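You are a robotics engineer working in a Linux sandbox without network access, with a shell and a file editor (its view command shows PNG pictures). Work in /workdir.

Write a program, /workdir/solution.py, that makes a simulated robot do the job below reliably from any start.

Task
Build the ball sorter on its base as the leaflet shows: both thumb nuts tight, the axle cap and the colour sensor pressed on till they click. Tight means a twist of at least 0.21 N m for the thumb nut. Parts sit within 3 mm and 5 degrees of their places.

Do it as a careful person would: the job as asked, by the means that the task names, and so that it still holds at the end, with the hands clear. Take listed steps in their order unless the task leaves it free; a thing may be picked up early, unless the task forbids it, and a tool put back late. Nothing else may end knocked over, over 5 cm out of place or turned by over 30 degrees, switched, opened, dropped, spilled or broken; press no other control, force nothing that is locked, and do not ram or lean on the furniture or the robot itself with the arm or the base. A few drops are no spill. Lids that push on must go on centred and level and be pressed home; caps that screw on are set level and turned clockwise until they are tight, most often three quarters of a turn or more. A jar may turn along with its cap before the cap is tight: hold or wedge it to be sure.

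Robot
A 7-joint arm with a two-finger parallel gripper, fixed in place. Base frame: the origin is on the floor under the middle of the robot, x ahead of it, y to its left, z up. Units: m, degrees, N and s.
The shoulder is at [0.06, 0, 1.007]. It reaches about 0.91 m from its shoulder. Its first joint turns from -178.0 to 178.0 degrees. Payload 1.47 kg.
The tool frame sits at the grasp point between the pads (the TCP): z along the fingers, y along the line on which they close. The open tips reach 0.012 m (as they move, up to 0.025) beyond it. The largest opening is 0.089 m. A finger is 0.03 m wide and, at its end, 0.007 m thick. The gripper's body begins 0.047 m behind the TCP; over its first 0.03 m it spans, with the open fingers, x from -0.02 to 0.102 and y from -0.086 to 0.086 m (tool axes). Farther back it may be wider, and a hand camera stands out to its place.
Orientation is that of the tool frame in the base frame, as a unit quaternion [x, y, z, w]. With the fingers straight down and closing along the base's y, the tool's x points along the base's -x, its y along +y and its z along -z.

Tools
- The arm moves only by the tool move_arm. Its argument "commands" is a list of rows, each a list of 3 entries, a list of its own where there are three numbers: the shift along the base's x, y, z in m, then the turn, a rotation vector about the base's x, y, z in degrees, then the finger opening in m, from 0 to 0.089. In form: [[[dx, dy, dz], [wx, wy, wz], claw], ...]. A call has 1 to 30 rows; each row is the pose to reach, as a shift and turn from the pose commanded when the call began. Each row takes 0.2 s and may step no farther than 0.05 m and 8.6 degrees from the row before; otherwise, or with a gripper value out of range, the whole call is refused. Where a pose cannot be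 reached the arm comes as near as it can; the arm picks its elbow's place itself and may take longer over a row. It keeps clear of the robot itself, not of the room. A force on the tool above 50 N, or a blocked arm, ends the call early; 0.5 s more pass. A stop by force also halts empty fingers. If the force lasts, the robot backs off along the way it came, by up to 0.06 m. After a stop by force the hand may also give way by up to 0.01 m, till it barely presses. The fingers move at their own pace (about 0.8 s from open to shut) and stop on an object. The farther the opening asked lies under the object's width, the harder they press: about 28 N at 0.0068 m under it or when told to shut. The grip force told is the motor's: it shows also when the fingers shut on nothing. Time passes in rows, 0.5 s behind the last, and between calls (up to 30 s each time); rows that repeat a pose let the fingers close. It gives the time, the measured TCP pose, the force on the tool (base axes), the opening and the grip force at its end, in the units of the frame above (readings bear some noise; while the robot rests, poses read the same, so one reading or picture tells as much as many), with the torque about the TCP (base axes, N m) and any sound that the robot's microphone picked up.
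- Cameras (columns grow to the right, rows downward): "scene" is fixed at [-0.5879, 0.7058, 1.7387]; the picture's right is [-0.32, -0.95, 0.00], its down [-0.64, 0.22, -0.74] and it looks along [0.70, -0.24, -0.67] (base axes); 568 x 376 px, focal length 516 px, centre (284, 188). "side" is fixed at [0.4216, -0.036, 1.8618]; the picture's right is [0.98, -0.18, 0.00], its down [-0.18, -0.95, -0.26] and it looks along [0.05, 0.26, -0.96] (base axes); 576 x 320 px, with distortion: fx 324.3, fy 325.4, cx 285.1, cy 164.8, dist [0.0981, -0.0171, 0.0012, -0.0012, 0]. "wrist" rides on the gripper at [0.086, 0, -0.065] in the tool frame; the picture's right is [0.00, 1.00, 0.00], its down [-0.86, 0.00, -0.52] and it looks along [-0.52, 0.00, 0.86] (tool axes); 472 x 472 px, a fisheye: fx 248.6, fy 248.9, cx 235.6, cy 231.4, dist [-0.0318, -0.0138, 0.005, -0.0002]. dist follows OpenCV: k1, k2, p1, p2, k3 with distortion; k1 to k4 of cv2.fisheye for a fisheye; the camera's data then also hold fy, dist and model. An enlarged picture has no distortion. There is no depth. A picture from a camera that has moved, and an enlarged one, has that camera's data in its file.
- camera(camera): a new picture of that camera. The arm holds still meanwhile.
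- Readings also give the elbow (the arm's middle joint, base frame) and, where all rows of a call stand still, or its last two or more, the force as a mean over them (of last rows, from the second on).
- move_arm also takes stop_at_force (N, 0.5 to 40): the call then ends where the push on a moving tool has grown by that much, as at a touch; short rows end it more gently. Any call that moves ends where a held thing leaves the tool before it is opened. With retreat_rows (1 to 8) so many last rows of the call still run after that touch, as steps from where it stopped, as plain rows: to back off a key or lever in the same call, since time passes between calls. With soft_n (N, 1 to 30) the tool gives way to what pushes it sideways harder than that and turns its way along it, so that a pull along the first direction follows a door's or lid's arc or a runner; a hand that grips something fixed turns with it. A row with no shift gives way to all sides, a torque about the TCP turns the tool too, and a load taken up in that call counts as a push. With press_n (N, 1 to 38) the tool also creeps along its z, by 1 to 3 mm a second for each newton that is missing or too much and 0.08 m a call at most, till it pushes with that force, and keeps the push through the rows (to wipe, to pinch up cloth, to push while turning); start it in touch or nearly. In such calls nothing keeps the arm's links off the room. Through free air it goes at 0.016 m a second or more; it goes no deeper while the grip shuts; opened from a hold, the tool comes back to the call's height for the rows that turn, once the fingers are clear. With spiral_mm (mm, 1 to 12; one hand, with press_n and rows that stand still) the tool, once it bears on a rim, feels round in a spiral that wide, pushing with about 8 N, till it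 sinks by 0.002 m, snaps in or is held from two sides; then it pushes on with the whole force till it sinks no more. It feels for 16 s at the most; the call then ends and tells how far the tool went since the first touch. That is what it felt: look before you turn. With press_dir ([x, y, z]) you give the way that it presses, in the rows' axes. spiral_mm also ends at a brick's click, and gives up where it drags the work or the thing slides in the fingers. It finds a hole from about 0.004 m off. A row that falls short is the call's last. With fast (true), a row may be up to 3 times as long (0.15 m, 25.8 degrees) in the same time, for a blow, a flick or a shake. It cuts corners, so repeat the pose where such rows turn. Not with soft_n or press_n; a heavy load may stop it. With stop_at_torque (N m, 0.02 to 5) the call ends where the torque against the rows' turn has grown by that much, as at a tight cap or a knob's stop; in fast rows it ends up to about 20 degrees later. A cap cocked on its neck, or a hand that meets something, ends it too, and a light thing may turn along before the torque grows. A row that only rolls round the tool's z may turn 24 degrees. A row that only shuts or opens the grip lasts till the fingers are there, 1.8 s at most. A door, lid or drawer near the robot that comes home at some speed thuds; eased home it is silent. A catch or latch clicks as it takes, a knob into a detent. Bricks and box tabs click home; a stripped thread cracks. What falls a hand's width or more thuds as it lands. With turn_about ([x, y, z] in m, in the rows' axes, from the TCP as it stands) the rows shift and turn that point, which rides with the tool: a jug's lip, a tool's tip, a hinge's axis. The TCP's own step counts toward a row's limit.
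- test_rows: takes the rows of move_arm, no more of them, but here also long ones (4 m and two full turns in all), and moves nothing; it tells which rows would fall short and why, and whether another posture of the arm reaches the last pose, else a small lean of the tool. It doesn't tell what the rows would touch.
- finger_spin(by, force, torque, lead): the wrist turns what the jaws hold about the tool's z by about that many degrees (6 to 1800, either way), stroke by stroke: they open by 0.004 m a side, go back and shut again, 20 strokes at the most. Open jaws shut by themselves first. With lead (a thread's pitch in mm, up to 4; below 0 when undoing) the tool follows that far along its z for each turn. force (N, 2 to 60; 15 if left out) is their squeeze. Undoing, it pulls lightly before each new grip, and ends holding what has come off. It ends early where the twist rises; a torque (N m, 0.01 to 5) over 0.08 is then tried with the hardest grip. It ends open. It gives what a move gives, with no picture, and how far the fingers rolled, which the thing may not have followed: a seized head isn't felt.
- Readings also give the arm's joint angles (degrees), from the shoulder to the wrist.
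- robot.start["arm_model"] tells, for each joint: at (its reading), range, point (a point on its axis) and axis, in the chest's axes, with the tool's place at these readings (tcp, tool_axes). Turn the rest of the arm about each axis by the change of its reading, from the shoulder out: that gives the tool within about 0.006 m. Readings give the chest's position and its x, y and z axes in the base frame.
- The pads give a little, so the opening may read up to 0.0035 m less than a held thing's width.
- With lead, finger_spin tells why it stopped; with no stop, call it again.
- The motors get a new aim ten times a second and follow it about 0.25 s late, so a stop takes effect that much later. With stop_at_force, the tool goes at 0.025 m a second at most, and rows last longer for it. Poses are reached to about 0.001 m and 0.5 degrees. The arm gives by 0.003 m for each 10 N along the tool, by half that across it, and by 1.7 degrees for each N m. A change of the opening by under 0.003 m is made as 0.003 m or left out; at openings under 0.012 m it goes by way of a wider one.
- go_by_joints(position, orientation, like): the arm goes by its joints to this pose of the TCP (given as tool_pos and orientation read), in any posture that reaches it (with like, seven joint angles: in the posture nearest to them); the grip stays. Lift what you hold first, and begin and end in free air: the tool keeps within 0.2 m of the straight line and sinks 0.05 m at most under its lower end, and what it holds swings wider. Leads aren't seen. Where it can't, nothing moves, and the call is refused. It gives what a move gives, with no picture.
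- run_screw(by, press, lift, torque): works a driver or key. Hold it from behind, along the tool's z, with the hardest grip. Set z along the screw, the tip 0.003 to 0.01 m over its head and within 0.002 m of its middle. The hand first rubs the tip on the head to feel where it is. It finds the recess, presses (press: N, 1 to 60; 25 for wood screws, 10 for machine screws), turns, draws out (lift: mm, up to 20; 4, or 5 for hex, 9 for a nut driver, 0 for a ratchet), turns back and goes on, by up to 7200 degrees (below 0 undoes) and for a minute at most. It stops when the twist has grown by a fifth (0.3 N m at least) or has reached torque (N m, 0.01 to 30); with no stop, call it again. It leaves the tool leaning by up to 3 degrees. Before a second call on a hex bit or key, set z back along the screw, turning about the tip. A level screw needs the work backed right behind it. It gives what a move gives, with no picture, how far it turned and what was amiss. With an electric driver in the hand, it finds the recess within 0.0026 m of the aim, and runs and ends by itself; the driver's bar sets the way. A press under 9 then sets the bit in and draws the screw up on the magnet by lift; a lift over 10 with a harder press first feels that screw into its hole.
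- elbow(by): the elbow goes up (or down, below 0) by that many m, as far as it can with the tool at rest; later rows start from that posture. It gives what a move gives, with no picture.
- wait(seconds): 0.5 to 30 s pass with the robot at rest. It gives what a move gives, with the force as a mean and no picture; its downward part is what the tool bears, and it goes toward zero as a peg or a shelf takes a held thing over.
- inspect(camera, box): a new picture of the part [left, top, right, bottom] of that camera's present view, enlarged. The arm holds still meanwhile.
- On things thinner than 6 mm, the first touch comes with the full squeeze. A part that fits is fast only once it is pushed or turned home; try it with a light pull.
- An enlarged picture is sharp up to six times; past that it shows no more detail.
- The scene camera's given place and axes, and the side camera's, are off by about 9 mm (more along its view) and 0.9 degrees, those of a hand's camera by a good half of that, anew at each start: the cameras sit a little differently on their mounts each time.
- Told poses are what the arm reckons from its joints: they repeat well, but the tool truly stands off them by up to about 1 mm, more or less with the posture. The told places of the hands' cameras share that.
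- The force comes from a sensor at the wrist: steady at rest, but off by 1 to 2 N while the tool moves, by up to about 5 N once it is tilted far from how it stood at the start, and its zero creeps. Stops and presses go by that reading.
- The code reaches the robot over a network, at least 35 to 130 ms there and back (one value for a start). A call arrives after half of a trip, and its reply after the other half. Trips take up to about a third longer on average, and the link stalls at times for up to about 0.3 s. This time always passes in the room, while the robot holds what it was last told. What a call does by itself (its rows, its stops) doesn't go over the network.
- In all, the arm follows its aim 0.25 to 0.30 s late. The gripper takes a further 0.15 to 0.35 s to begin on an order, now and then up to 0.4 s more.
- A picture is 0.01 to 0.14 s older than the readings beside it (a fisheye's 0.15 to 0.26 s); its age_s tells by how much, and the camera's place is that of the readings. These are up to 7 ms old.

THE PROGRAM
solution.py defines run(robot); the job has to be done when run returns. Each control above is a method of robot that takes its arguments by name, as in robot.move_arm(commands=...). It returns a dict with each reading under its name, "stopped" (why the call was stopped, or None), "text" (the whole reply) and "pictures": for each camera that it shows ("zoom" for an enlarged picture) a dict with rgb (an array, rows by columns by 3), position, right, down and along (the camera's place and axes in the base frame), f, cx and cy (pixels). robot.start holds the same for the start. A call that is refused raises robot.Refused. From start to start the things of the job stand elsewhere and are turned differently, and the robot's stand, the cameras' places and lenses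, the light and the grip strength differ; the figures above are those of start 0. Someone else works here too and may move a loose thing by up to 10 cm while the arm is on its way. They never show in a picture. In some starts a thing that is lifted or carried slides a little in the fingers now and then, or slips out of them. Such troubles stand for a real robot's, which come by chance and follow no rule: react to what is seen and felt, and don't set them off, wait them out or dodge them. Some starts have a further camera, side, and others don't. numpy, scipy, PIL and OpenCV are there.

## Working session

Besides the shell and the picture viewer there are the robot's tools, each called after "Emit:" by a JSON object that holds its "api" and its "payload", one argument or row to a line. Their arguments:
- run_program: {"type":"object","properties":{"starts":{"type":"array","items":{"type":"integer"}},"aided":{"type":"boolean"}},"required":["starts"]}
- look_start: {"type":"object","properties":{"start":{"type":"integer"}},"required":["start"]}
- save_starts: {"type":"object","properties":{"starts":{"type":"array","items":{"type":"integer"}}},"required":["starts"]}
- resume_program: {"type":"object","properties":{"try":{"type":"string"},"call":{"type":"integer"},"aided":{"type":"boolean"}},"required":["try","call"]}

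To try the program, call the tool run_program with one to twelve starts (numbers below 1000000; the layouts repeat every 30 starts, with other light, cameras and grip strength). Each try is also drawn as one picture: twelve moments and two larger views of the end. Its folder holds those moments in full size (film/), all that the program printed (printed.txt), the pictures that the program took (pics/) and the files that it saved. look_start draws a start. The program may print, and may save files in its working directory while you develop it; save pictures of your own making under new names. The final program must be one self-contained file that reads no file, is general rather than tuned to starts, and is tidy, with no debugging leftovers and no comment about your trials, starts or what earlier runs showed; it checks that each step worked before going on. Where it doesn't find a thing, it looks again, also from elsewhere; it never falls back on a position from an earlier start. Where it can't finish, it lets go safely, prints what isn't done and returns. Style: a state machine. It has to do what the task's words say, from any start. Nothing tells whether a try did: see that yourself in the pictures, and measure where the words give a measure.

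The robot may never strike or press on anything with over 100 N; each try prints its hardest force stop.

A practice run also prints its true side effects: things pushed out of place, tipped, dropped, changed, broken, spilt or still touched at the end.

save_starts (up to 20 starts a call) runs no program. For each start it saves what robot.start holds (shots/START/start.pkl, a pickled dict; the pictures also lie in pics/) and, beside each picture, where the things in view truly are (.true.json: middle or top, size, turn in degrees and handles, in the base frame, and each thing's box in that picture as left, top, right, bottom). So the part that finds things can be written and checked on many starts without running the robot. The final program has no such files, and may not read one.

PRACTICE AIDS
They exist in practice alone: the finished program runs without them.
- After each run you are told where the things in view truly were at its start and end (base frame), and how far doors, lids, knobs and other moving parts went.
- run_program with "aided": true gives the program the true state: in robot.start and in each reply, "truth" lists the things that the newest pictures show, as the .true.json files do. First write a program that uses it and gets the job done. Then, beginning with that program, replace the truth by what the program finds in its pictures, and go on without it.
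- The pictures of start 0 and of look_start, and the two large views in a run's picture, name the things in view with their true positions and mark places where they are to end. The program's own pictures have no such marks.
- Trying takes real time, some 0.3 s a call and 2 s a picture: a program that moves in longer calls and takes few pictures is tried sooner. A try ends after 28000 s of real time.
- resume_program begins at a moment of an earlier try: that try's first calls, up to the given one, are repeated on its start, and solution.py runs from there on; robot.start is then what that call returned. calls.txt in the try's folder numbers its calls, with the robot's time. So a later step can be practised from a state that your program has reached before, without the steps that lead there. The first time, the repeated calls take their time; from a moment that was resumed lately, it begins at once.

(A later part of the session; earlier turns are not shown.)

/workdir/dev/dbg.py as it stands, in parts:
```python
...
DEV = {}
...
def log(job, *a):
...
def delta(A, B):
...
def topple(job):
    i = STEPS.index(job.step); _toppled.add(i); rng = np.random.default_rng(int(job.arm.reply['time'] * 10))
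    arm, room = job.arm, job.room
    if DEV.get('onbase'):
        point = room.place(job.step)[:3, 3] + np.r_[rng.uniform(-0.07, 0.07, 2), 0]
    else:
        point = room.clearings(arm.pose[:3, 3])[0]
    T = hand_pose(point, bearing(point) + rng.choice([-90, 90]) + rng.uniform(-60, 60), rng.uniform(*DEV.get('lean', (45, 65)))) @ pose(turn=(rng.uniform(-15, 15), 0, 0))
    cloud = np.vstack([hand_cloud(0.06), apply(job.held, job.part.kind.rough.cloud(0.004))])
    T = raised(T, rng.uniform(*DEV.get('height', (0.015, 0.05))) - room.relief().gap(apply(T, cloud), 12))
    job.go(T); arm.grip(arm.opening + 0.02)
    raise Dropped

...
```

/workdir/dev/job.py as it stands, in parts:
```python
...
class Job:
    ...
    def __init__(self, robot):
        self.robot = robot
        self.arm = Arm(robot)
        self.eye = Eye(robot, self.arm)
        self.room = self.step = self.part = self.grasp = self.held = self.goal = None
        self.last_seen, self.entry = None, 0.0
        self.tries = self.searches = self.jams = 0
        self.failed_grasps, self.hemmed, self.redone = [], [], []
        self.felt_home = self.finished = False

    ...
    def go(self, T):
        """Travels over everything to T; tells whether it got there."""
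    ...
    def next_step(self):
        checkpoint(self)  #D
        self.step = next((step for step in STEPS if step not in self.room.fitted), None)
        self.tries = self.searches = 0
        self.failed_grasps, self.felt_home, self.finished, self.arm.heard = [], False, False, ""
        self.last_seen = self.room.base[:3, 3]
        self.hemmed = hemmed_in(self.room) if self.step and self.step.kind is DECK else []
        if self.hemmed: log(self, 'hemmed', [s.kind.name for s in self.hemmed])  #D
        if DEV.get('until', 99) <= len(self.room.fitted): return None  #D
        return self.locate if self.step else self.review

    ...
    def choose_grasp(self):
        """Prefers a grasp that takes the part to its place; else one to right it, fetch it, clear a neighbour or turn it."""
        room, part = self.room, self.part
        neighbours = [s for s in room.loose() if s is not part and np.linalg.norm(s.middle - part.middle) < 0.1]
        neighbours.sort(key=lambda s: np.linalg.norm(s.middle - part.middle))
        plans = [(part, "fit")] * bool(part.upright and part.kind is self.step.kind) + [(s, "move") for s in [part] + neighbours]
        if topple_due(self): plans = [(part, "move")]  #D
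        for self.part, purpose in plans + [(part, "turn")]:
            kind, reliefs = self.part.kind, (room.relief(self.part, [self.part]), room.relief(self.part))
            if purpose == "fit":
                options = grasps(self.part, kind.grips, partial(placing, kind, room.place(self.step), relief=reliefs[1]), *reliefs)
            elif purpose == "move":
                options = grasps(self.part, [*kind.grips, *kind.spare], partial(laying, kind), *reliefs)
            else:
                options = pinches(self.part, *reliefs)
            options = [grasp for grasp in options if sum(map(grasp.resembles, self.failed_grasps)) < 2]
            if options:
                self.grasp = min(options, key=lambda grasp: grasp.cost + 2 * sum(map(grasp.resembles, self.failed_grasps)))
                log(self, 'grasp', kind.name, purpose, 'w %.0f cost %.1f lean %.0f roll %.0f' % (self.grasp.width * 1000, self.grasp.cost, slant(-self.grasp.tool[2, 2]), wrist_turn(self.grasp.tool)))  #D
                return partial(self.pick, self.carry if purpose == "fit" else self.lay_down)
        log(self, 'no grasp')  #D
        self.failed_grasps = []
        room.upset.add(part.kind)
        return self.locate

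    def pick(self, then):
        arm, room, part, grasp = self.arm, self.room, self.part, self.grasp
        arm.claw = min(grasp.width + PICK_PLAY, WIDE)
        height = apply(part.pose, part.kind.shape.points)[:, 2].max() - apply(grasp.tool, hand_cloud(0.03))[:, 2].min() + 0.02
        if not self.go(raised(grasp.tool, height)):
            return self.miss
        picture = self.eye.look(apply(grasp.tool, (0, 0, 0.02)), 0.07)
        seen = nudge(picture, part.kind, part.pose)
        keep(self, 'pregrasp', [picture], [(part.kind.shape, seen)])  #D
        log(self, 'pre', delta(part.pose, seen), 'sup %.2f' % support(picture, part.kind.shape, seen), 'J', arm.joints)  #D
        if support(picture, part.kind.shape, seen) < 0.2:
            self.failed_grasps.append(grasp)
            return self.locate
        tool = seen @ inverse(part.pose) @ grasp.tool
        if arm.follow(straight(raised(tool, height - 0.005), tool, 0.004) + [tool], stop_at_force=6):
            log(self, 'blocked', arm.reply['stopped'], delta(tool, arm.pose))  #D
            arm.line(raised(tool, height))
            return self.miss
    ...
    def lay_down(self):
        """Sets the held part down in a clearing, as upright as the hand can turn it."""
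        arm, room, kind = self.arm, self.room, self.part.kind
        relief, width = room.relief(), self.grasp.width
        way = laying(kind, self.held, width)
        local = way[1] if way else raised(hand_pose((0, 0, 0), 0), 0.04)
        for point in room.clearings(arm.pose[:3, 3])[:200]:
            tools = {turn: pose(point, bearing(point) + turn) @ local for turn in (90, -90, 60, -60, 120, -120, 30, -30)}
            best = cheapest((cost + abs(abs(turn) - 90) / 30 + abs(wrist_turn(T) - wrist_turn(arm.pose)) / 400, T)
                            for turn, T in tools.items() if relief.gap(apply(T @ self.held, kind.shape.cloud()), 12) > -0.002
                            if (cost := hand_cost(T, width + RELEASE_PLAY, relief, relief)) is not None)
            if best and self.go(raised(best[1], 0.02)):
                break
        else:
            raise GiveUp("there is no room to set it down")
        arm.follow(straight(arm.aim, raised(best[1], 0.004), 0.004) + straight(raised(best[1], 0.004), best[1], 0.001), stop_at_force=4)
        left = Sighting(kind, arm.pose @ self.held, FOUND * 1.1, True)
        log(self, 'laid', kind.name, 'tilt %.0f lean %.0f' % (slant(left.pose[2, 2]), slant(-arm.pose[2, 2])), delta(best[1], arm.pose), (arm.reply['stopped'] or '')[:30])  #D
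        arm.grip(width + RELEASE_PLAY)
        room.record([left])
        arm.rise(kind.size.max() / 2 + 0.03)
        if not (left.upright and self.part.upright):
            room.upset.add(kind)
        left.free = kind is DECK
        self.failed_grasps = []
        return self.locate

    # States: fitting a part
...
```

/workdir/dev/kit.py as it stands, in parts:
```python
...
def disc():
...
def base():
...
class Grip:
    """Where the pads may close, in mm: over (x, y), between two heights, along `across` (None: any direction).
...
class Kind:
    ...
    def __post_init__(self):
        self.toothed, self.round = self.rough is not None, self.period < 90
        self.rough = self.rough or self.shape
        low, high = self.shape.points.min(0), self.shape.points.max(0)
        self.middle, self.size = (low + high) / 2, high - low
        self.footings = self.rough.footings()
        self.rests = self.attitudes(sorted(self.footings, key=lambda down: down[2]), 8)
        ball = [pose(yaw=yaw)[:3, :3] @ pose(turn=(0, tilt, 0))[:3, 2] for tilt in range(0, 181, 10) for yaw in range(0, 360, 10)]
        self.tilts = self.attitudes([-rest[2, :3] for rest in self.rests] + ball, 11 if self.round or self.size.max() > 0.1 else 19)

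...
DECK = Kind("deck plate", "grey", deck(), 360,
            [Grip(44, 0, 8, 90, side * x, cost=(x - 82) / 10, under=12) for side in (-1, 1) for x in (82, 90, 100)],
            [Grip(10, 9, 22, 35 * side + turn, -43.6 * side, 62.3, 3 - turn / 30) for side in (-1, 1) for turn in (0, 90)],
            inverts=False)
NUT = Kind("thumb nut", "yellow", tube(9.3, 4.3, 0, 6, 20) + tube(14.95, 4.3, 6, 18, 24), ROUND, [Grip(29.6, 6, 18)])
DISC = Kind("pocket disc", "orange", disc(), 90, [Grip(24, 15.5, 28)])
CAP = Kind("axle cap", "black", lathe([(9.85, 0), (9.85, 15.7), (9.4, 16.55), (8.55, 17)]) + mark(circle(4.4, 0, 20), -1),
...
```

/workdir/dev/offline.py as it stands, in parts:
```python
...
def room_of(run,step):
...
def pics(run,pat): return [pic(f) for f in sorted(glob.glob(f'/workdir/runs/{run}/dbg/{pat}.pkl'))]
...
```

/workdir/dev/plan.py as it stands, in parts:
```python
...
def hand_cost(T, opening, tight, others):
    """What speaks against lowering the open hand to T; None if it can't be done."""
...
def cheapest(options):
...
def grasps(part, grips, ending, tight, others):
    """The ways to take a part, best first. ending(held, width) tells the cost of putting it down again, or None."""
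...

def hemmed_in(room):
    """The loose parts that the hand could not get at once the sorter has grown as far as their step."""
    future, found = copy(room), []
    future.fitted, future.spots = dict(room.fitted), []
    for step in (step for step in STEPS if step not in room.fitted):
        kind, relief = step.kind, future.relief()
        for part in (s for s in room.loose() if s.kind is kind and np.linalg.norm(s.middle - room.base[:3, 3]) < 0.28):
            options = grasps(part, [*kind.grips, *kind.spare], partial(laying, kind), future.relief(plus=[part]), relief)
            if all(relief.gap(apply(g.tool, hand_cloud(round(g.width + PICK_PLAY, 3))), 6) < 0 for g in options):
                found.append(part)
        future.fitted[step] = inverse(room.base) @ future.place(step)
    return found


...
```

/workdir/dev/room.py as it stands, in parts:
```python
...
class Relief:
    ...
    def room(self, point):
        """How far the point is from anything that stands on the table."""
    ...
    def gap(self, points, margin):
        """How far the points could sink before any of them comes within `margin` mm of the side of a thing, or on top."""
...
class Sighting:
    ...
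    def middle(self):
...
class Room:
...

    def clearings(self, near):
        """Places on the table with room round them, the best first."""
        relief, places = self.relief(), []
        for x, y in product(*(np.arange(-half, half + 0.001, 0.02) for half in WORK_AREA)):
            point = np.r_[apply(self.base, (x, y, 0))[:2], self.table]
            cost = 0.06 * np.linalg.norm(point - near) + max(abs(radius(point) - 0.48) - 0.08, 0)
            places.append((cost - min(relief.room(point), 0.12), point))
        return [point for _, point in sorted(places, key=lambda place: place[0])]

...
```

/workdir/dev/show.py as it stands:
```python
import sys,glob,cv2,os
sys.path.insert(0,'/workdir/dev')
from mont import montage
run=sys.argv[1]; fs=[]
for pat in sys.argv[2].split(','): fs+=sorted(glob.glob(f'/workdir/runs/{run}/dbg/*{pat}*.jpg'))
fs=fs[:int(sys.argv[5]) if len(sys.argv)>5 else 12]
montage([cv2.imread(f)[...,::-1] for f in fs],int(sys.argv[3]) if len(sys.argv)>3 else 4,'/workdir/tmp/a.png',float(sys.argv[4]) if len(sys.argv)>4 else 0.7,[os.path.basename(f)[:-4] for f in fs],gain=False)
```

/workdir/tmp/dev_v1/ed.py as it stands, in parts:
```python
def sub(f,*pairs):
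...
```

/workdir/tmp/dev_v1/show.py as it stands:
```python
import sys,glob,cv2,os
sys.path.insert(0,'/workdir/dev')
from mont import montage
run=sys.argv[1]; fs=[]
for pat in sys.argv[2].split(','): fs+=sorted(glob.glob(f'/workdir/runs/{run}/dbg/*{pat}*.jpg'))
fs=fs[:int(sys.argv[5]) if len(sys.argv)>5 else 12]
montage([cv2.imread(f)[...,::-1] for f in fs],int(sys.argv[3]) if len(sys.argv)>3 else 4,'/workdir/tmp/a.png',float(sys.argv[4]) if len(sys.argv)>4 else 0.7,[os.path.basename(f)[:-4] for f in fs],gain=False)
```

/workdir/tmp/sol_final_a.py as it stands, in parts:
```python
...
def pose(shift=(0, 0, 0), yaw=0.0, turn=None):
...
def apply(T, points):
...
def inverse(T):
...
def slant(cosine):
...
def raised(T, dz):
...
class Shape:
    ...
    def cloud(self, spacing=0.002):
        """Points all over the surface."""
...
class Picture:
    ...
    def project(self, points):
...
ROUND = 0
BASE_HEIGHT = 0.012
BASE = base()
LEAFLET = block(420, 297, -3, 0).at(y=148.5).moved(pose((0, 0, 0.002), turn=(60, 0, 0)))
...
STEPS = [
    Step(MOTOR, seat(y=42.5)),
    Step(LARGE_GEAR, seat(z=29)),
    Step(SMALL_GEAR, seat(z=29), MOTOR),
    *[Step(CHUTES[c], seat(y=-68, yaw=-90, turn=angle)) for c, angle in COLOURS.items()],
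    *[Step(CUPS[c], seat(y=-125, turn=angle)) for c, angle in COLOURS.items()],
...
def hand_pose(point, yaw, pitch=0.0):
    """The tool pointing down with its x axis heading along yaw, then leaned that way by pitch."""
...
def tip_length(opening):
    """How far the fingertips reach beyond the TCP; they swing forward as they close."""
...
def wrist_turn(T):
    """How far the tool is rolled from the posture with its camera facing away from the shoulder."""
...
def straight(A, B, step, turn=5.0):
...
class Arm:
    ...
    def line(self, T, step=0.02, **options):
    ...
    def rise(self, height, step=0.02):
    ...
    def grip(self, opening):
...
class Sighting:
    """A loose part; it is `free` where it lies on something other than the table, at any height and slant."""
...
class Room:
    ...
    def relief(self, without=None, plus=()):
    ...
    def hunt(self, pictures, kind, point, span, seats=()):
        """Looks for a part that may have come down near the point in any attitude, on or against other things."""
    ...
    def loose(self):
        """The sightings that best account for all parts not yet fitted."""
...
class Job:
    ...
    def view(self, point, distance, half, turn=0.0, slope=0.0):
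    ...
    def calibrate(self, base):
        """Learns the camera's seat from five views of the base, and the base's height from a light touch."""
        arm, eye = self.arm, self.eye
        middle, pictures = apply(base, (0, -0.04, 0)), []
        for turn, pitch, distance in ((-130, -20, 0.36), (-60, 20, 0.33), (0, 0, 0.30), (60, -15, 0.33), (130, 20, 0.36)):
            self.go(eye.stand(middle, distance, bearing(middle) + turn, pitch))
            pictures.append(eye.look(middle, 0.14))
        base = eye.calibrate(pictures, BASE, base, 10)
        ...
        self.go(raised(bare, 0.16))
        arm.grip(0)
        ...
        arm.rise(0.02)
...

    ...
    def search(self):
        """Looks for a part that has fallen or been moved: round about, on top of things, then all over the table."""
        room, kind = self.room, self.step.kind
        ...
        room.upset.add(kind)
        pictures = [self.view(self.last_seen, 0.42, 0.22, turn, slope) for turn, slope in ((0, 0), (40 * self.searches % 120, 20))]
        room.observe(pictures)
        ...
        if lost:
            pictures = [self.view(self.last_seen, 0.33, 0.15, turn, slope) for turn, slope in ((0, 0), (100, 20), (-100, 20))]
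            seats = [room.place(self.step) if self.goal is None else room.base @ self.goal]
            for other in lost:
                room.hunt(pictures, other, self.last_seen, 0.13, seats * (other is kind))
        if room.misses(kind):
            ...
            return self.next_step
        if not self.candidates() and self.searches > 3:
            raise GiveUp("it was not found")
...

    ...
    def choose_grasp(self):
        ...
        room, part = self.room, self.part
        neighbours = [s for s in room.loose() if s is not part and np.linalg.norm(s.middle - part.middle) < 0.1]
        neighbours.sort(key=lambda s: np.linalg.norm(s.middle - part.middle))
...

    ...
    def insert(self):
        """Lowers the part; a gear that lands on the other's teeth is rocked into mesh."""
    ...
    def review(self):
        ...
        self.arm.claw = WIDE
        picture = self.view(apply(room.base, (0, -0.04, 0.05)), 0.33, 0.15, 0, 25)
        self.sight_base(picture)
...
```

View /workdir/runs/035_start111/film.png

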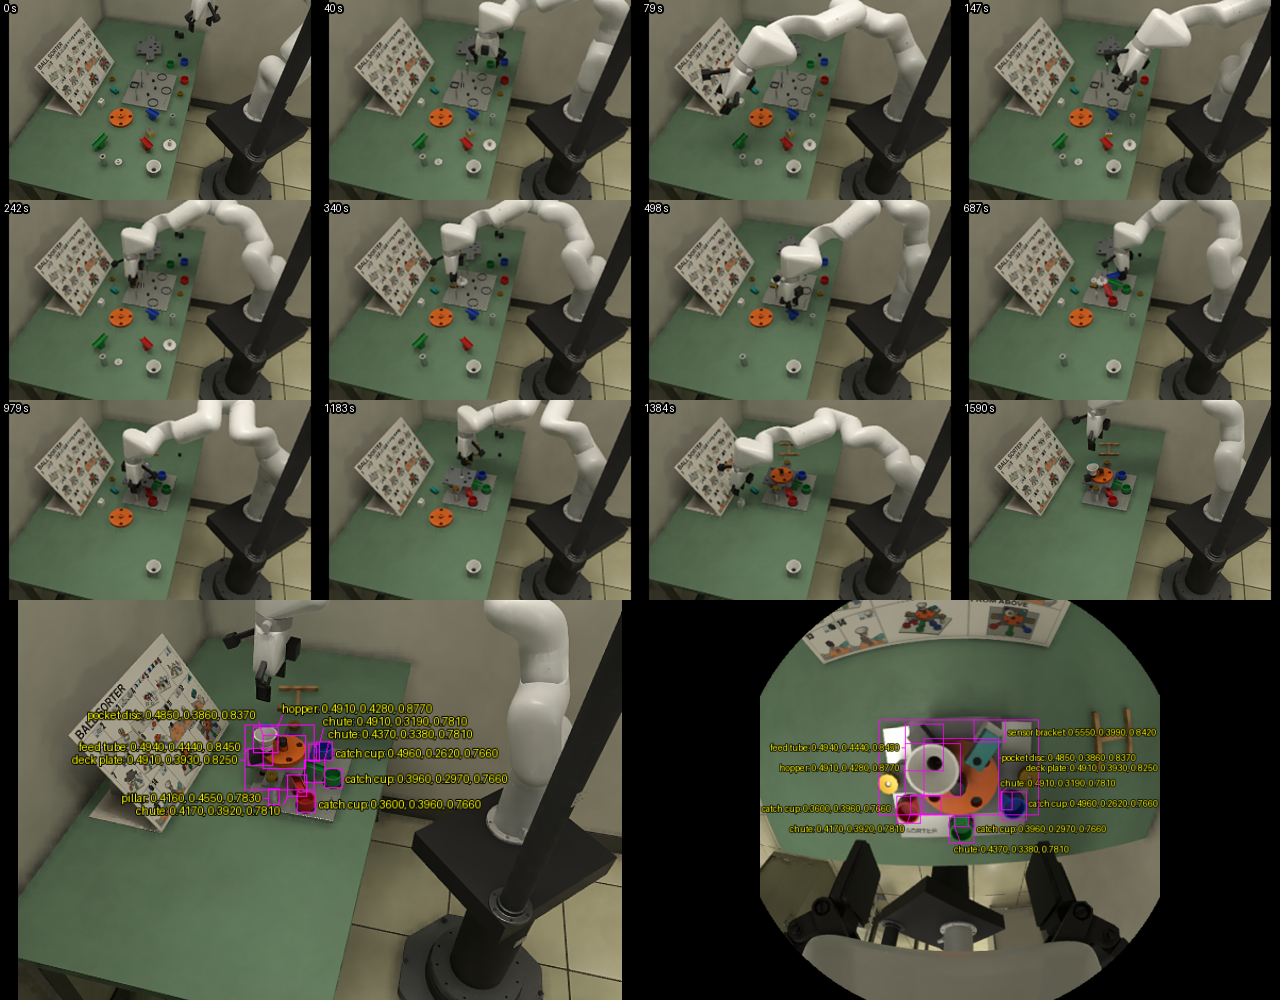

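```bash
cd /workdir; grep -n "pocket disc" runs/034_start40/log.txt | cut -c1-200 | head -16; ls runs/034_start40/dbg | grep -i disc | grep jpg | head -20 | tr '\n' ' '
```

```text
116:  960 pocket disc: at [0.364 0.653 0.754] tilt 0  [('pocket disc', 0.71)] TRUE d [0.4, 1.5, -0.0] tilt 0
117:  960 pocket disc: grasp pocket disc move w 24 cost 3.3 lean 8 roll -5
118:  967 pocket disc: pre (0.3 0.0 0.0 | 0.0 0.0 -0.0) sup 0.75 J [59.1, 54.5, 10.5, 63.1, -11.1, 55.2, 9.9]
119:  978 pocket disc: DROPPED at [-0.032 -0.003  0.127] None
120: 1007 pocket disc: search [(array([0.413, 0.43 , 0.846]), 153, True, 0.73)]
121: 1045 pocket disc: at [0.413 0.43  0.845] tilt 153 free [('pocket disc', 0.74)] TRUE d [-5.2, 5.5, 12.6] tilt 27
122: 1045 pocket disc: no grasp
123: 1071 pocket disc: at [0.413 0.43  0.845] tilt 153 free [('pocket disc', 0.76)] TRUE d [-5.3, 5.5, 12.6] tilt 27
124: 1071 pocket disc: no grasp
125: 1097 pocket disc: at [0.413 0.43  0.846] tilt 153 free [('pocket disc', 0.71)] TRUE d [-5.5, 5.3, 12.4] tilt 27
126: 1097 pocket disc: no grasp
127: 1123 pocket disc: at [0.413 0.429 0.845] tilt 153 free [('pocket disc', 0.73)] TRUE d [-5.4, 5.6, 12.7] tilt 27
128: 1123 pocket disc: no grasp
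129: 1148 pocket disc: at [0.413 0.43  0.845] tilt 153 free [('pocket disc', 0.74)] TRUE d [-5.1, 5.5, 12.8] tilt 27
130: 1148 pocket disc: no grasp
131: 1174 pocket disc: at [0.413 0.429 0.845] tilt 153 free [('pocket disc', 0.64)] TRUE d [-5.4, 6.0, 13.4] tilt 27
109_pocketdisc_locate.jpg 110_pocketdisc_locate.jpg 111_pocketdisc_pregrasp.jpg 112_pocketdisc_search.jpg 113_pocketdisc_search.jpg 114_pocketdisc_hunt.jpg 115_pocketdisc_hunt.jpg 116_pocketdisc_hunt.jpg 117_pocketdisc_locate.jpg 118_pocketdisc_locate.jpg 119_pocketdisc_locate.jpg 120_pocketdisc_locate.jpg 121_pocketdisc_locate.jpg 122_pocketdisc_locate.jpg 123_pocketdisc_locate.jpg 124_pocketdisc_locate.jpg 125_pocketdisc_locate.jpg 126_pocketdisc_locate.jpg 127_pocketdisc_locate.jpg 128_pocketdisc_locate.jpg 
```

```bash
cd /workdir && for r in runs/0[123]*; do if [ -f $r/log.txt ] && ! grep -q "topple" $r/log.txt && ! grep -q "^DEV = {'" $r/solution.py; then echo -n "$(basename $r):$(grep -c DROPPED $r/log.txt)/$(grep -c ' verify ' $r/log.txt) "; fi; done; echo; python3 tmp/sum.py 032 | cut -c1-260;  python3 tmp/sum.py 033 | cut -c1-260
```

```text
015_start13:0/6 017_start13:0/6 017_start18:0/20 018_start18:0/0 019_start18:0/5 020_start10:0/21 020_start13:2/20 020_start2:0/22 020_start26:0/20 020_start28:0/21 020_start7:0/21 022_start10:0/20 022_start11:1/11 022_start13:1/5 022_start15:0/21 022_start3:0/18 022_start9:0/20 030_start11:3/20 030_start13:2/20 030_start17:1/12 030_start19:0/20 030_start22:0/20 030_start24:0/20 030_start25:0/17 030_start3:0/20 031_start17:0/1 032_start12:1/20 032_start14:3/20 032_start16:0/20 032_start20:3/20 032_start21:1/20 032_start25:0/20 032_start4:0/20 032_start5:0/20 032_start6:1/20 032_start8:0/20 033_start0:2/20 033_start1:3/20 033_start10:0/20 033_start15:0/20 033_start18:0/20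 033_start2:0/21 033_start23:0/20 033_start26:0/20 033_start27:2/20 033_start28:0/20 033_start7:0/20 033_start9:1/20 
032_start4  1366 motor@159[probe] chute@291[probe,probe,probe,probe,probe,probe,probe] bracke@1168[probe] tube@1261[laid,probe] |  
032_start5  1370 plate@569[hemme,laid,wiggl] nut@884[not] |  
032_start6  1389 motor@149[DROPP,searc] cup@477[probe,probe,probe,probe,probe,probe] plate@690[wiggl] cap@1201[probe] |  sensor bracket [-1.3, 0.6, -0.0] t0 y0; hopper [1.0, 0.7, 0.0] t0 y17
032_start8  1363  |  sensor bracket [-0.8, -1.1, -0.0] t0 y-0
032_start12  1382 plate@581[DROPP,searc,wiggl] |  small gear [0.3, 1.2, 0.0] t0 y4; blue chute [-1.2, -0.5, 0.0] t0 y0; hopper [1.6, 1.1, 0.0] t0 y-1
032_start14  2201 !@[146    ! heard: thud] motor@146[DROPP,searc,not,not,searc,not,not,go,go,go,not,searc,not,wrong,not,searc,laid,not,probe] chute@931[probe] plate@1207[hemme,DROPP,searc,wiggl,wiggl] sensor@1932[DROPP,searc,laid,probe] tube@2114[probe,probe,p
032_start16  1372 chute@291[probe,probe,probe,probe] cup@427[probe] plate@643[wiggl,wiggl] nut@894[probe] bracke@1177[probe,probe,probe,probe] sensor@1230[probe,probe,probe,probe] |  
032_start20  1914 motor@144[DROPP,searc,probe] pillar@664[laid,not,not,laid,not,laid,laid] plate@1098[spira] disc@1543[DROPP,searc,not] !@[1619    ! heard: thud] disc@1619[DROPP,searc] |  blue chute [-0.9, 0.9, 0.0] t0 y-0; blue cup [0.9, 0.9, -0.0] t0 y-31; p
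032_start21  1430 cup@427[DROPP,searc] tube@1250[not,searc,probe] |  small gear [-1.3, 0.1, -0.0] t0 y-13
032_start25  1382 plate@537[hemme,laid,spira] nut@672[probe] disc@1122[not] |  green chute [-1.1, 0.6, 0.0] t0 y1; green cup [1.8, 0.3, 0.0] t0 y-31; blue cup [1.1, 0.6, 0.0] t0 y18
033_start0  1560 chute@285[probe,probe,probe,probe,probe,probe,probe,probe,spira] cup@440[probe,DROPP,searc,probe] plate@699[wiggl] nut@732[DROPP,searc,laid] tube@1478[probe,probe,probe] |  red cup [-0.7, -1.1, 0.0] t0 y-10; sensor bracket [-0.2, -1.2, 0.0] t0
033_start1  1819 motor@158[probe] chute@274[laid,DROPP,searc,laid,laid] pillar@699[DROPP,searc,laid,DROPP,searc,laid] plate@1080[wiggl,spira] nut@1131[probe,probe,probe] sensor@1700[probe] |  pillar [0.2, 0.3, 0.0] t180 y-12; pillar [0.2, 0.1, 0.0] t180 y33
033_start2  1484 motor@158[probe] plate@585[wiggl] cap@1122[searc,no,no,no,no,no] |  feed tube [1.3, 0.6, -0.0] t0 y0
033_start7  1356 motor@150[not] chute@388[probe,probe,probe,probe] plate@633[wiggl,wiggl,wiggl,wiggl] nut@899[probe] cap@1146[probe] |  sensor bracket [0.5, 1.5, -0.0] t0 y0; feed tube [1.6, 0.3, -0.0] t0 y0; hopper [1.3, 0.1, 0.0] t0 y12
033_start9  1412 @22[go] motor@142[not] cup@479[DROPP,searc] plate@686[spira] cap@1174[probe] sensor@1239[laid] |  blue cup [1.0, 1.3, 0.0] t0 y41; hopper [1.7, -0.7, 0.0] t1 y-1
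033_start10  1361 gear@187[not] chute@343[laid,probe,probe] cup@500[probe] plate@661[wiggl] |  green cup [-1.2, -0.3, -0.0] t0 y-17
033_start15  1399 motor@164[probe] gear@194[not] chute@400[probe,probe,probe,probe] cup@525[probe,probe,probe,probe,probe,probe,probe,probe,probe,probe] plate@701[wiggl] |  
033_start18  1312 cup@467[probe,probe,probe,probe] plate@608[wiggl,wiggl,wiggl] |  
033_start23  1422 motor@161[probe] plate@602[wiggl] bracke@1182[laid] sensor@1261[laid] |  small gear [-1.2, 1.1, -0.0] t0 y-28; blue chute [-1.1, 0.4, 0.0] t0 y0; blue cup [0.6, 1.1, -0.0] t0 y23; deck plate [-1.2, -0.4, -0.5] t0 y0; feed tube [0.2, -1.3, -0.
033_start26  1303 motor@158[probe] chute@356[probe] plate@578[laid] bracke@1148[probe] |  green chute [-1.2, -0.2, 0.0] t0 y0; green cup [-0.2, 1.4, -0.0] t0 y-19; feed tube [1.2, 0.8, -0.0] t0 y0; hopper [1.3, 0.1, -0.0] t0 y-20
033_start27  1584 motor@153[DROPP,searc,probe] plate@689[hemme,DROPP,searc,wiggl] sensor@1394[laid,probe] |  
033_start28  1343 chute@366[probe,probe,probe,probe,probe] plate@614[wiggl] bracke@1177[probe] |  
```

```bash
cd /workdir && grep -n "axle cap" runs/033_start2/log.txt | cut -c1-170 | head -24; ls runs/033_start2/dbg | grep cap | grep jpg | tr '\n' ' '
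```

```text
105: 1055 axle cap: at [0.693 0.21  0.749] tilt 0  [('axle cap', 0.54)] 
106: 1055 axle cap: grasp axle cap fit w 20 cost 1.9 lean 0 roll -33
107: 1060 axle cap: pre (0.4 -0.8 0.0 | 0.0 0.0 0.0) sup 0.48 J [18.9, 49.7, -0.9, 71.0, 0.7, 59.5, 32.9]
108: 1069 axle cap: held (-1.8 0.2 1.1 | 0.0 -1.2 0.0) sup 0.49 0.78 
109: 1075 axle cap: insert entry 9.5 (3.1 -0.2 -2.7 | 0.4 0.8 0.2) F [-0.4, 1.2, 0.0] stopped in row 18: t base (0.3 -0.1 0.1 | 0.0 0.0 -0.0) 0.78
110: 1088 axle cap: press 15 (1.3 0.1 8.0 | -0.1 0.4 0.1)
111: 1091 axle cap: press 25 (1.4 0.1 8.0 | -0.0 0.6 0.2)
112: 1093 axle cap: press 36 (2.3 0.2 8.1 | -0.1 0.9 0.1)
113: 1096 axle cap: verify (2.8 -0.2 0.0 | 0.0 0.0 0.0) sup 0.22 
114: 1122 axle cap: search [(array([0.619, 0.347, 0.831]), 2, True, 0.64)]
115: 1154 axle cap: at [0.62  0.347 0.83 ] tilt 1 free [('axle cap', 0.66)] 
116: 1154 axle cap: no grasp
117: 1178 axle cap: at [0.62  0.347 0.829] tilt 2 free [('axle cap', 0.7)] 
118: 1178 axle cap: no grasp
119: 1203 axle cap: at [0.62  0.347 0.83 ] tilt 2 free [('axle cap', 0.68)] 
120: 1203 axle cap: no grasp
121: 1227 axle cap: at [0.619 0.347 0.83 ] tilt 3 free [('axle cap', 0.63)] 
122: 1227 axle cap: no grasp
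123: 1251 axle cap: at [0.62  0.347 0.83 ] tilt 1 free [('axle cap', 0.69)] 
124: 1251 axle cap: no grasp
125: 1276 axle cap: at [0.62  0.347 0.83 ] tilt 2 free [('axle cap', 0.52)] 
126: 1276 axle cap: grasp axle cap fit w 20 cost 12.8 lean 39 roll -45
127: 1290 axle cap: pre (-1.1 -0.7 -0.0 | -0.0 -0.0 0.0) sup 0.56 J [80.8, 35.6, -49.4, 112.3, -1.7, 12.7, 44.6]
128: 1300 axle cap: held (-1.2 0.1 2.2 | -0.0 -2.4 -0.1) sup 0.53 0.88 
091_axlecap_locate.jpg 092_axlecap_locate.jpg 093_axlecap_pregrasp.jpg 094_axlecap_held.jpg 095_axlecap_hover.jpg 096_axlecap_verify.jpg 097_axlecap_search.jpg 098_axlecap_search.jpg 099_axlecap_hunt.jpg 100_axlecap_hunt.jpg 101_axlecap_hunt.jpg 102_axlecap_locate.jpg 103_axlecap_locate.jpg 104_axlecap_locate.jpg 105_axlecap_locate.jpg 106_axlecap_locate.jpg 107_axlecap_locate.jpg 108_axlecap_locate.jpg 109_axlecap_locate.jpg 110_axlecap_locate.jpg 111_axlecap_locate.jpg 112_axlecap_locate.jpg 113_axlecap_locate.jpg 114_axlecap_locate.jpg 115_axlecap_locate.jpg 116_axlecap_locate.jpg 117_axlecap_locate.jpg 118_axlecap_locate.jpg 119_axlecap_locate.jpg 120_axlecap_locate.jpg 121_axlecap_locate.jpg 122_axlecap_locate.jpg 123_axlecap_locate.jpg 124_axlecap_locate.jpg 125_axlecap_locate.jpg 126_axlecap_pregrasp.jpg 127_axlecap_held.jpg 128_axlecap_hover.jpg 129_axlecap_verify.jpg 
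```

```bash
cd /workdir && cat > tmp/g3.py <<'EOF'
import sys; sys.path.insert(0,'/workdir/dev')
from offline import *
import plan
run,step,pat,kind=sys.argv[1],int(sys.argv[2]),sys.argv[3],STEPS[int(sys.argv[2])].kind
r=room_of(run,step)
for p in pics(run,pat)[::4]:
    r.base=p.info['base']
    T=min(p.info['poses'],key=lambda T:np.linalg.norm(p.project(apply(T,kind.middle))-p.size/2))
    part=Sighting(kind,T,0.7,True); r.spots=[sp for sp in r.spots if sp[0].kind is not kind]+[[part]]
    rel=(r.relief(part,[part]),r.relief(part)); out=[]
    for play in (0.010,0.007,0.005):
        plan.PICK_PLAY=play
        G=grasps(part,[*kind.grips,*kind.spare],partial(laying,kind),*rel)
        out.append('%d %s'%(len(G),'cost %.1f lean %.0f'%(G[0].cost,slant(-G[0].tool[2,2])) if G else ''))
    print(p.name,apply(inverse(r.base),part.middle).round(3),out)
EOF
OMP_NUM_THREADS=1 python3 tmp/g3.py 033_start2 15 '1[012]*axlecap_locate*'; python3 dev/show.py 033_start2 '102_*,103_*,104_*' 3 0.7 3
```

```text
102_axlecap_locate [0.021 0.069 0.078] ['0 ', '0 ', '0 ']
106_axlecap_locate [0.021 0.069 0.077] ['0 ', '0 ', '0 ']
110_axlecap_locate [0.021 0.069 0.078] ['0 ', '0 ', '0 ']
114_axlecap_locate [0.021 0.069 0.077] ['0 ', '0 ', '0 ']
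118_axlecap_locate [0.021 0.069 0.077] ['0 ', '0 ', '0 ']
122_axlecap_locate [0.021 0.069 0.078] ['2 cost 13.9 lean 39', '2 cost 13.3 lean 39', '2 cost 13.9 lean 39']
```

View /workdir/tmp/a.png

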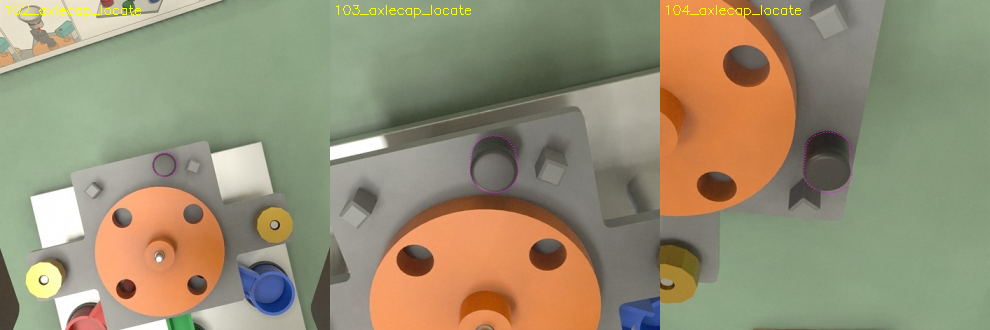

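```bash
cd /workdir && cat dev/ed.py && cat > tmp/e46.py <<'EOF'
import sys; sys.path.insert(0,'/workdir/dev')
from ed import *
sub('kit.py','''disc(), 90, [Grip(24, 15.5, 28)])''','''disc(), 90, [Grip(24, 15.5, 28)], inverts=False)''')
sub('room.py','''    def clearings(self, near):
        """Places on the table with room round them, the best first."""''','''    def clearings(self, near, used):
        """Places on the table with room round them, the best first; those near a `used` one come late."""''',
'''            places.append((cost - min(''','''            cost += 0.05 * sum(np.linalg.norm(point - other) < 0.07 for other in used)
            places.append((cost - min(''')
sub('plan.py','''def hemmed_in(room):''','''def dragging(part, room):
    """How to draw a part to where it can be grasped, with the shut fingertips on its top.

    Returns (cost, the tool's poses at the start and at the end), or None.
    """
    kind, relief, options = part.kind, room.relief(part), []
    body = apply(part.pose, kind.rough.cloud(0.004))
    top = body[body[:, 2] > body[:, 2].max() - 0.002].mean(0) + (0, 0, tip_length(0))
    for angle, distance in product(range(0, 360, 20), (0.012, 0.028)):
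        shift = pose(apply(pose(yaw=angle), (distance, 0, 0)))
        moved = Sighting(kind, shift @ part.pose)
        if min(relief.gap(apply(T, body), 1) for T in straight(np.eye(4), shift, 0.004)) < min(relief.gap(body, 1), 0) - 0.002:
            continue
        hand = cheapest((hand_cost(T, 0, relief, relief), T) for T in (hand_pose(top, yaw) for yaw in range(0, 360, 15))
                        if hand_cost(shift @ T, 0, relief, relief) is not None)
        if hand:
            after = grasps(moved, kind.all_grips, partial(laying, kind), room.relief(part, [moved]), relief)
            fall = relief.gap(moved.middle[None], 1)
            options.append((hand[0] + (after[0].cost if after else 30) + fall / 0.003, (hand[1], shift @ hand[1])))
    return cheapest(options)


def hemmed_in(room):''','''[*kind.grips, *kind.spare]''','kind.all_grips')
sub('kit.py','''        self.rough = self.rough or self.shape
''','''        self.rough, self.all_grips = self.rough or self.shape, [*self.grips, *self.spare]
''')
sub('job.py','''[*kind.grips, *kind.spare]''','kind.all_grips',
'''        self.failed_grasps = []
        room.upset.add(part.kind)
        return self.locate

    def pick(''','''        self.failed_grasps = []
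        seen_all_round = part.kind in room.upset
        room.upset.add(part.kind)
        return self.drag if seen_all_round else self.locate

    def drag(self):
        """Draws a part that no grasp gets at into more room."""
        arm, way = self.arm, dragging(self.part, self.room)
        log(self, 'drag', way and '%.1f %s' % (way[0], delta(*way[1])))  #D
        if way:
            start, end = way[1]
            arm.grip(0)
            if self.go(raised(start, 0.03)):
                arm.line(raised(start, -0.008), 0.002, stop_at_force=3)
                arm.rise(-0.0015)
                arm.line(raised(end, (arm.aim - end)[2, 3]), 0.002, stop_at_force=10)
                log(self, 'dragged', delta(end, arm.pose), arm.reply['wrist_force'], arm.reply['stopped'])  #D
                arm.rise(0.04)
        return self.locate

    def pick(''',
'''room.clearings(arm.pose[:3, 3])[:200]''','''room.clearings(arm.pose[:3, 3], self.used_clearings)[:200]''',
'''        left.free = kind is DECK
        self.failed_grasps = []
''','''        left.free = kind is DECK
        self.used_clearings.append(point)
        self.failed_grasps = []
''',
'''        self.failed_grasps, self.hemmed, self.redone = [], [], []''','''        self.failed_grasps, self.used_clearings, self.hemmed, self.redone = [], [], [], []''',
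'''        self.failed_grasps, self.felt_home, self.finished, self.arm.heard = [], False, False, ""''','''        self.failed_grasps, self.used_clearings = [], []
        self.felt_home, self.finished, self.arm.heard = False, False, ""''')
sub('dbg.py','room.clearings(arm.pose[:3, 3])[0]','room.clearings(arm.pose[:3, 3], [])[0]')
EOF
python3 tmp/e46.py && cat > tmp/g4.py <<'EOF'
import sys; sys.path.insert(0,'/workdir/dev')
from offline import *
run,step,pat,kind=sys.argv[1],int(sys.argv[2]),sys.argv[3],STEPS[int(sys.argv[2])].kind
r=room_of(run,step)
for p in pics(run,pat)[::8]:
    r.base=p.info['base']
    T=min(p.info['poses'],key=lambda T:np.linalg.norm(p.project(apply(T,kind.middle))-p.size/2))
    part=Sighting(kind,T,0.7,True); r.spots=[sp for sp in r.spots if sp[0].kind is not kind]+[[part]]
    t=time.time(); w=dragging(part,r)
    print(p.name,apply(inverse(r.base),part.middle).round(3),w and (round(w[0],1),((w[1][1]-w[1][0])[:3,3]@r.base[:3,:3]).round(3),round(wrist_turn(w[1][0]))),round(time.time()-t,1))
EOF
OMP_NUM_THREADS=1 python3 tmp/g4.py 033_start2 15 '1[012]*axlecap_locate*'
```

```text
def sub(f,*pairs):
    s=open(f'/workdir/dev/{f}.py').read()
    for a,b in zip(pairs[::2],pairs[1::2]):
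        assert a in s,(f,a); s=s.replace(a,b)
    open(f'/workdir/dev/{f}.py','w').write(s)
def between(f,a,b,new):
    s=open(f'/workdir/dev/{f}.py').read(); i=s.index(a); j=s.index(b,i+1) if b else len(s)
    open(f'/workdir/dev/{f}.py','w').write(s[:i]+new+s[j:])Traceback (most recent call last):
  File "/workdir/tmp/e46.py", line 3, in <module>
    sub('kit.py','''disc(), 90, [Grip(24, 15.5, 28)])''','''disc(), 90, [Grip(24, 15.5, 28)], inverts=False)''')
    ~~~^^^^^^^^^^^^^^^^^^^^^^^^^^^^^^^^^^^^^^^^^^^^^^^^^^^^^^^^^^^^^^^^^^^^^^^^^^^^^^^^^^^^^^^^^^^^^^^^^^^^^^^^^
  File "/workdir/dev/ed.py", line 2, in sub
    s=open(f'/workdir/dev/{f}.py').read()
      ~~~~^^^^^^^^^^^^^^^^^^^^^^^^
FileNotFoundError: [Errno 2] No such file or directory: '/workdir/dev/kit.py.py'
python3.13: can't open file '/workdir/tmp/g4.py': [Errno 2] No such file or directory
```

```bash
cd /workdir && sed -i -E "s/^sub\('([a-z]+)\.py'/sub('\1'/" tmp/e46.py && python3 tmp/e46.py && cat > tmp/g4.py <<'EOF'
import sys; sys.path.insert(0,'/workdir/dev')
from offline import *
run,step,pat,kind=sys.argv[1],int(sys.argv[2]),sys.argv[3],STEPS[int(sys.argv[2])].kind
r=room_of(run,step)
for p in pics(run,pat)[::8]:
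    r.base=p.info['base']
    T=min(p.info['poses'],key=lambda T:np.linalg.norm(p.project(apply(T,kind.middle))-p.size/2))
    part=Sighting(kind,T,0.7,True); r.spots=[sp for sp in r.spots if sp[0].kind is not kind]+[[part]]
    t=time.time(); w=dragging(part,r)
    print(p.name,apply(inverse(r.base),part.middle).round(3),w and (round(w[0],1),((w[1][1]-w[1][0])[:3,3]@r.base[:3,:3]).round(3),round(wrist_turn(w[1][0]))),round(time.time()-t,1))
EOF
OMP_NUM_THREADS=1 python3 tmp/g4.py 033_start2 15 '1[012]*axlecap_locate*'; grep -n " 109[0-9]\.\| 112[0-9]\." runs/033_start2/calls.txt
```

```text
102_axlecap_locate [0.021 0.069 0.078] (np.float64(5.5), array([-0.027,  0.007,  0.   ]), -2) 19.1
110_axlecap_locate [0.021 0.069 0.078] (np.float64(5.6), array([-0.027,  0.007,  0.   ]), -2) 17.8
118_axlecap_locate [0.021 0.069 0.077] (np.float64(5.4), array([-0.027,  0.007,  0.   ]), -2) 17.3
420:420 1090.7 s move_arm
421:421 1092.8 s move_arm
422:422 1094.2 s move_arm
423:423 1095.8 s move_arm
424:424 1095.9 s inspect
425:425 1099.0 s move_arm
435:435 1120.9 s move_arm
436:436 1122.2 s move_arm
437:437 1122.3 s inspect
```

```bash
cd /workdir && cat > tmp/e47.py <<'EOF'
import sys; sys.path.insert(0,'/workdir/dev')
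from ed import *
sub('job','''        pictures = [self.view(self.last_seen, 0.42, 0.22, turn, slope) for''','''        point = self.last_seen if self.searches % 2 else apply(room.base, BASE_MIDDLE)
        pictures = [self.view(point, 0.42, 0.22, turn, slope) for''',
'''[self.view(self.last_seen, 0.33, 0.15, turn, slope) for''','''[self.view(point, 0.33, 0.15, turn, slope) for''',
'''room.hunt(pictures, other, self.last_seen, 0.13''','''room.hunt(pictures, other, point, 0.13''',
'''"""Looks for a part that has fallen or been moved: round about, on top of things, then all over the table."""''',
'''"""Looks for a lost part on and between things, by turns where it last was and on the base; then all over the table."""''',
'''apply(base, (0, -0.04, 0)), []''','''apply(base, BASE_MIDDLE), []''',
'''self.view(apply(room.base, (0, -0.04, 0.05)), 0.33''','''self.view(apply(room.base, BASE_MIDDLE) + (0, 0, 0.05), 0.33''',
'''self.searches > 3:''','''self.searches > 4:''')
sub('kit','''BASE_HEIGHT = 0.012
''','''BASE_HEIGHT, BASE_MIDDLE = 0.012, (0, -0.04, 0)
''')
EOF
python3 tmp/e47.py && python3 dev/build.py resume 033_start2 15 '{"until":16}'
```

```text
time 1046.5
['393 1046.5 s move_arm', '394 1046.5 s inspect']
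```

Emit:
{"api": "resume_program", "payload": {
  "try": "033_start2",
  "call": 423
}}

```text
start 2: the program ran to its end; ended at 1302 s after 99 calls; force stops 0; side effects: none; picture: runs/036_start2/film.png
truly, at the start (base frame, m): motor middle [0.2, 0.594, 0.763], turned 92.0 degrees; small gear middle [0.379, 0.428, 0.75], turned -83.0 degrees; large gear middle [0.198, 0.38, 0.761], turned 24.0 degrees; chute middle [0.24, 0.45, 0.769], turned 158.0 degrees; catch cup middle [0.704, -0.086, 0.754], turned -25.0 degrees; chute middle [0.31, 0.638, 0.769], turned -16.0 degrees; catch cup middle [0.434, 0.139, 0.754], turned 177.0 degrees; chute middle [0.316, 0.368, 0.769], turned -43.0 degrees; catch cup middle [0.651, 0.113, 0.754], turned -180.0 degrees; pillar middle [0.312, 0.466, 0.771], turned 117.0 degrees; pillar middle [0.346, 0.72, 0.771], turned -10.0 degrees; deck plate middle [0.855, 0.162, 0.765], turned -39.0 degrees; pocket disc middle [0.44, 0.517, 0.754], turned 42.0 degrees; feed tube middle [0.728, -0.006, 0.763], turned 56.0 degrees; hopper middle [0.544, 0.658, 0.761], turned -116.0 degrees; sensor bracket middle [0.349, 0.558, 0.76], turned -133.0 degrees
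truly, at the end (base frame, m): motor middle [0.586, 0.345, 0.775], turned 45.0 degrees; small gear middle [0.586, 0.345, 0.791], turned -102.0 degrees; large gear middle [0.555, 0.315, 0.802], turned -23.0 degrees; chute middle [0.488, 0.32, 0.781], turned 175.0 degrees; catch cup middle [0.431, 0.326, 0.766], turned -32.0 degrees; chute middle [0.507, 0.267, 0.781], turned -135.0 degrees; catch cup middle [0.467, 0.226, 0.766], turned -167.0 degrees; chute middle [0.561, 0.247, 0.781], turned -85.0 degrees; catch cup middle [0.566, 0.19, 0.766], turned -115.0 degrees; pillar middle [0.486, 0.384, 0.783], turned 102.0 degrees; pillar middle [0.625, 0.246, 0.783], turned -55.0 degrees; deck plate middle [0.563, 0.321, 0.825], turned -45.0 degrees; pocket disc middle [0.555, 0.315, 0.837], turned 35.0 degrees; feed tube middle [0.728, -0.006, 0.763], turned 56.0 degrees; hopper middle [0.544, 0.658, 0.761], turned -116.0 degrees; sensor bracket middle [0.349, 0.558, 0.76], turned -133.0 degrees
```

```bash
cd /workdir && cut -c1-190 runs/036_start2/log.txt
```

```text
 1103 axle cap: not there
 1171 axle cap: search []
 1208 axle cap: search [(array([0.619, 0.347, 0.831]), 70, True, 0.7)]
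 1236 axle cap: at [0.62  0.347 0.831] tilt 5 free [('axle cap', 0.64)] 
 1236 axle cap: grasp axle cap fit w 20 cost 15.9 lean 37 roll -44
 1250 axle cap: pre (-1.1 0.3 -0.1 | -0.0 0.0 -0.0) sup 0.63 J [47.5, 24.7, -15.9, 110.5, -41.7, 16.4, 73.0]
 1261 axle cap: held (-0.0 -0.3 3.3 | -1.6 -12.4 -0.8) sup 0.58 0.62 0.81 
 1267 axle cap: held (0.0 -0.0 -0.0 | -0.0 -0.1 -0.1) sup 0.83 0.82 
 1272 axle cap: insert entry 9.5 (7.4 0.1 -5.0 | -0.1 0.1 -0.0) F [1.4, 0.1, 1.0] stopped in row 11: t base (0.1 -0.1 0.3 | 0.0 0.0 -0.0) 0.77 0.77
 1277 axle cap: probe [-0.6 -0. ] (-0.2 -0.2 -1.4 | 0.1 -0.1 0.1)
 1280 axle cap: unwind [-47.9, 45.5, 75.8, 116.9, 11.8, 33.4, -82.8]
 1299    ! heard: snap
 1299 axle cap: press 15 (0.6 0.5 0.5 | -0.1 0.4 0.1)
 1302 axle cap: verify (-0.1 -0.1 0.0 | 0.0 0.0 0.0) sup 0.80 
```

```bash
cd /workdir && cat > tmp/e48.py <<'EOF'
import sys; sys.path.insert(0,'/workdir/dev')
from ed import *
sub('job','''        neighbours = [s for s in room.loose() if s is not part''','''        if drag_due(self): return self.drag  #D
        neighbours = [s for s in room.loose() if s is not part''')
open('/workdir/dev/dbg.py','a').write('''
_dragged = set()
def drag_due(job):
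    i = STEPS.index(job.step)
    if i in DEV.get('drag', ()) and i not in _dragged: _dragged.add(i); return True
''')
EOF
python3 tmp/e48.py && python3 dev/build.py resume 033_start2 15 '{"drag":[15,16,17,18,19]}'
```

```text
time 1046.5
['393 1046.5 s move_arm', '394 1046.5 s inspect']
```

Emit:
{"api": "resume_program", "payload": {
  "try": "033_start2",
  "call": 423
}}

```text
start 2: the program ran to its end; ended at 1745 s after 273 calls; force stops 0; side effects: none; picture: runs/037_start2/film.png
truly, at the start (base frame, m): motor middle [0.2, 0.594, 0.763], turned 92.0 degrees; small gear middle [0.379, 0.428, 0.75], turned -83.0 degrees; large gear middle [0.198, 0.38, 0.761], turned 24.0 degrees; chute middle [0.24, 0.45, 0.769], turned 158.0 degrees; catch cup middle [0.704, -0.086, 0.754], turned -25.0 degrees; chute middle [0.31, 0.638, 0.769], turned -16.0 degrees; catch cup middle [0.434, 0.139, 0.754], turned 177.0 degrees; chute middle [0.316, 0.368, 0.769], turned -43.0 degrees; catch cup middle [0.651, 0.113, 0.754], turned -180.0 degrees; pillar middle [0.312, 0.466, 0.771], turned 117.0 degrees; pillar middle [0.346, 0.72, 0.771], turned -10.0 degrees; deck plate middle [0.855, 0.162, 0.765], turned -39.0 degrees; pocket disc middle [0.44, 0.517, 0.754], turned 42.0 degrees; feed tube middle [0.728, -0.006, 0.763], turned 56.0 degrees; hopper middle [0.544, 0.658, 0.761], turned -116.0 degrees; sensor bracket middle [0.349, 0.558, 0.76], turned -133.0 degrees
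truly, at the end (base frame, m): chute middle [0.488, 0.32, 0.781], turned 175.0 degrees; catch cup middle [0.431, 0.326, 0.766], turned -32.0 degrees; chute middle [0.507, 0.267, 0.781], turned -135.0 degrees; catch cup middle [0.467, 0.226, 0.766], turned -167.0 degrees; chute middle [0.561, 0.247, 0.781], turned -85.0 degrees; catch cup middle [0.566, 0.19, 0.766], turned -115.0 degrees; pillar middle [0.486, 0.384, 0.783], turned 102.0 degrees; pillar middle [0.625, 0.246, 0.783], turned -55.0 degrees; deck plate middle [0.563, 0.321, 0.825], turned -45.0 degrees; pocket disc middle [0.555, 0.315, 0.837], turned 35.0 degrees; feed tube middle [0.565, 0.371, 0.845], turned -100.0 degrees; hopper middle [0.563, 0.355, 0.877], turned -156.0 degrees; sensor bracket middle [0.627, 0.327, 0.842], turned -170.0 degrees; thumb nut middle [0.486, 0.384, 0.831], turned -17.0 degrees; thumb nut middle [0.624, 0.245, 0.831], turned -137.0 degrees; axle cap middle [0.555, 0.315, 0.86], turned -100.0 degrees
```

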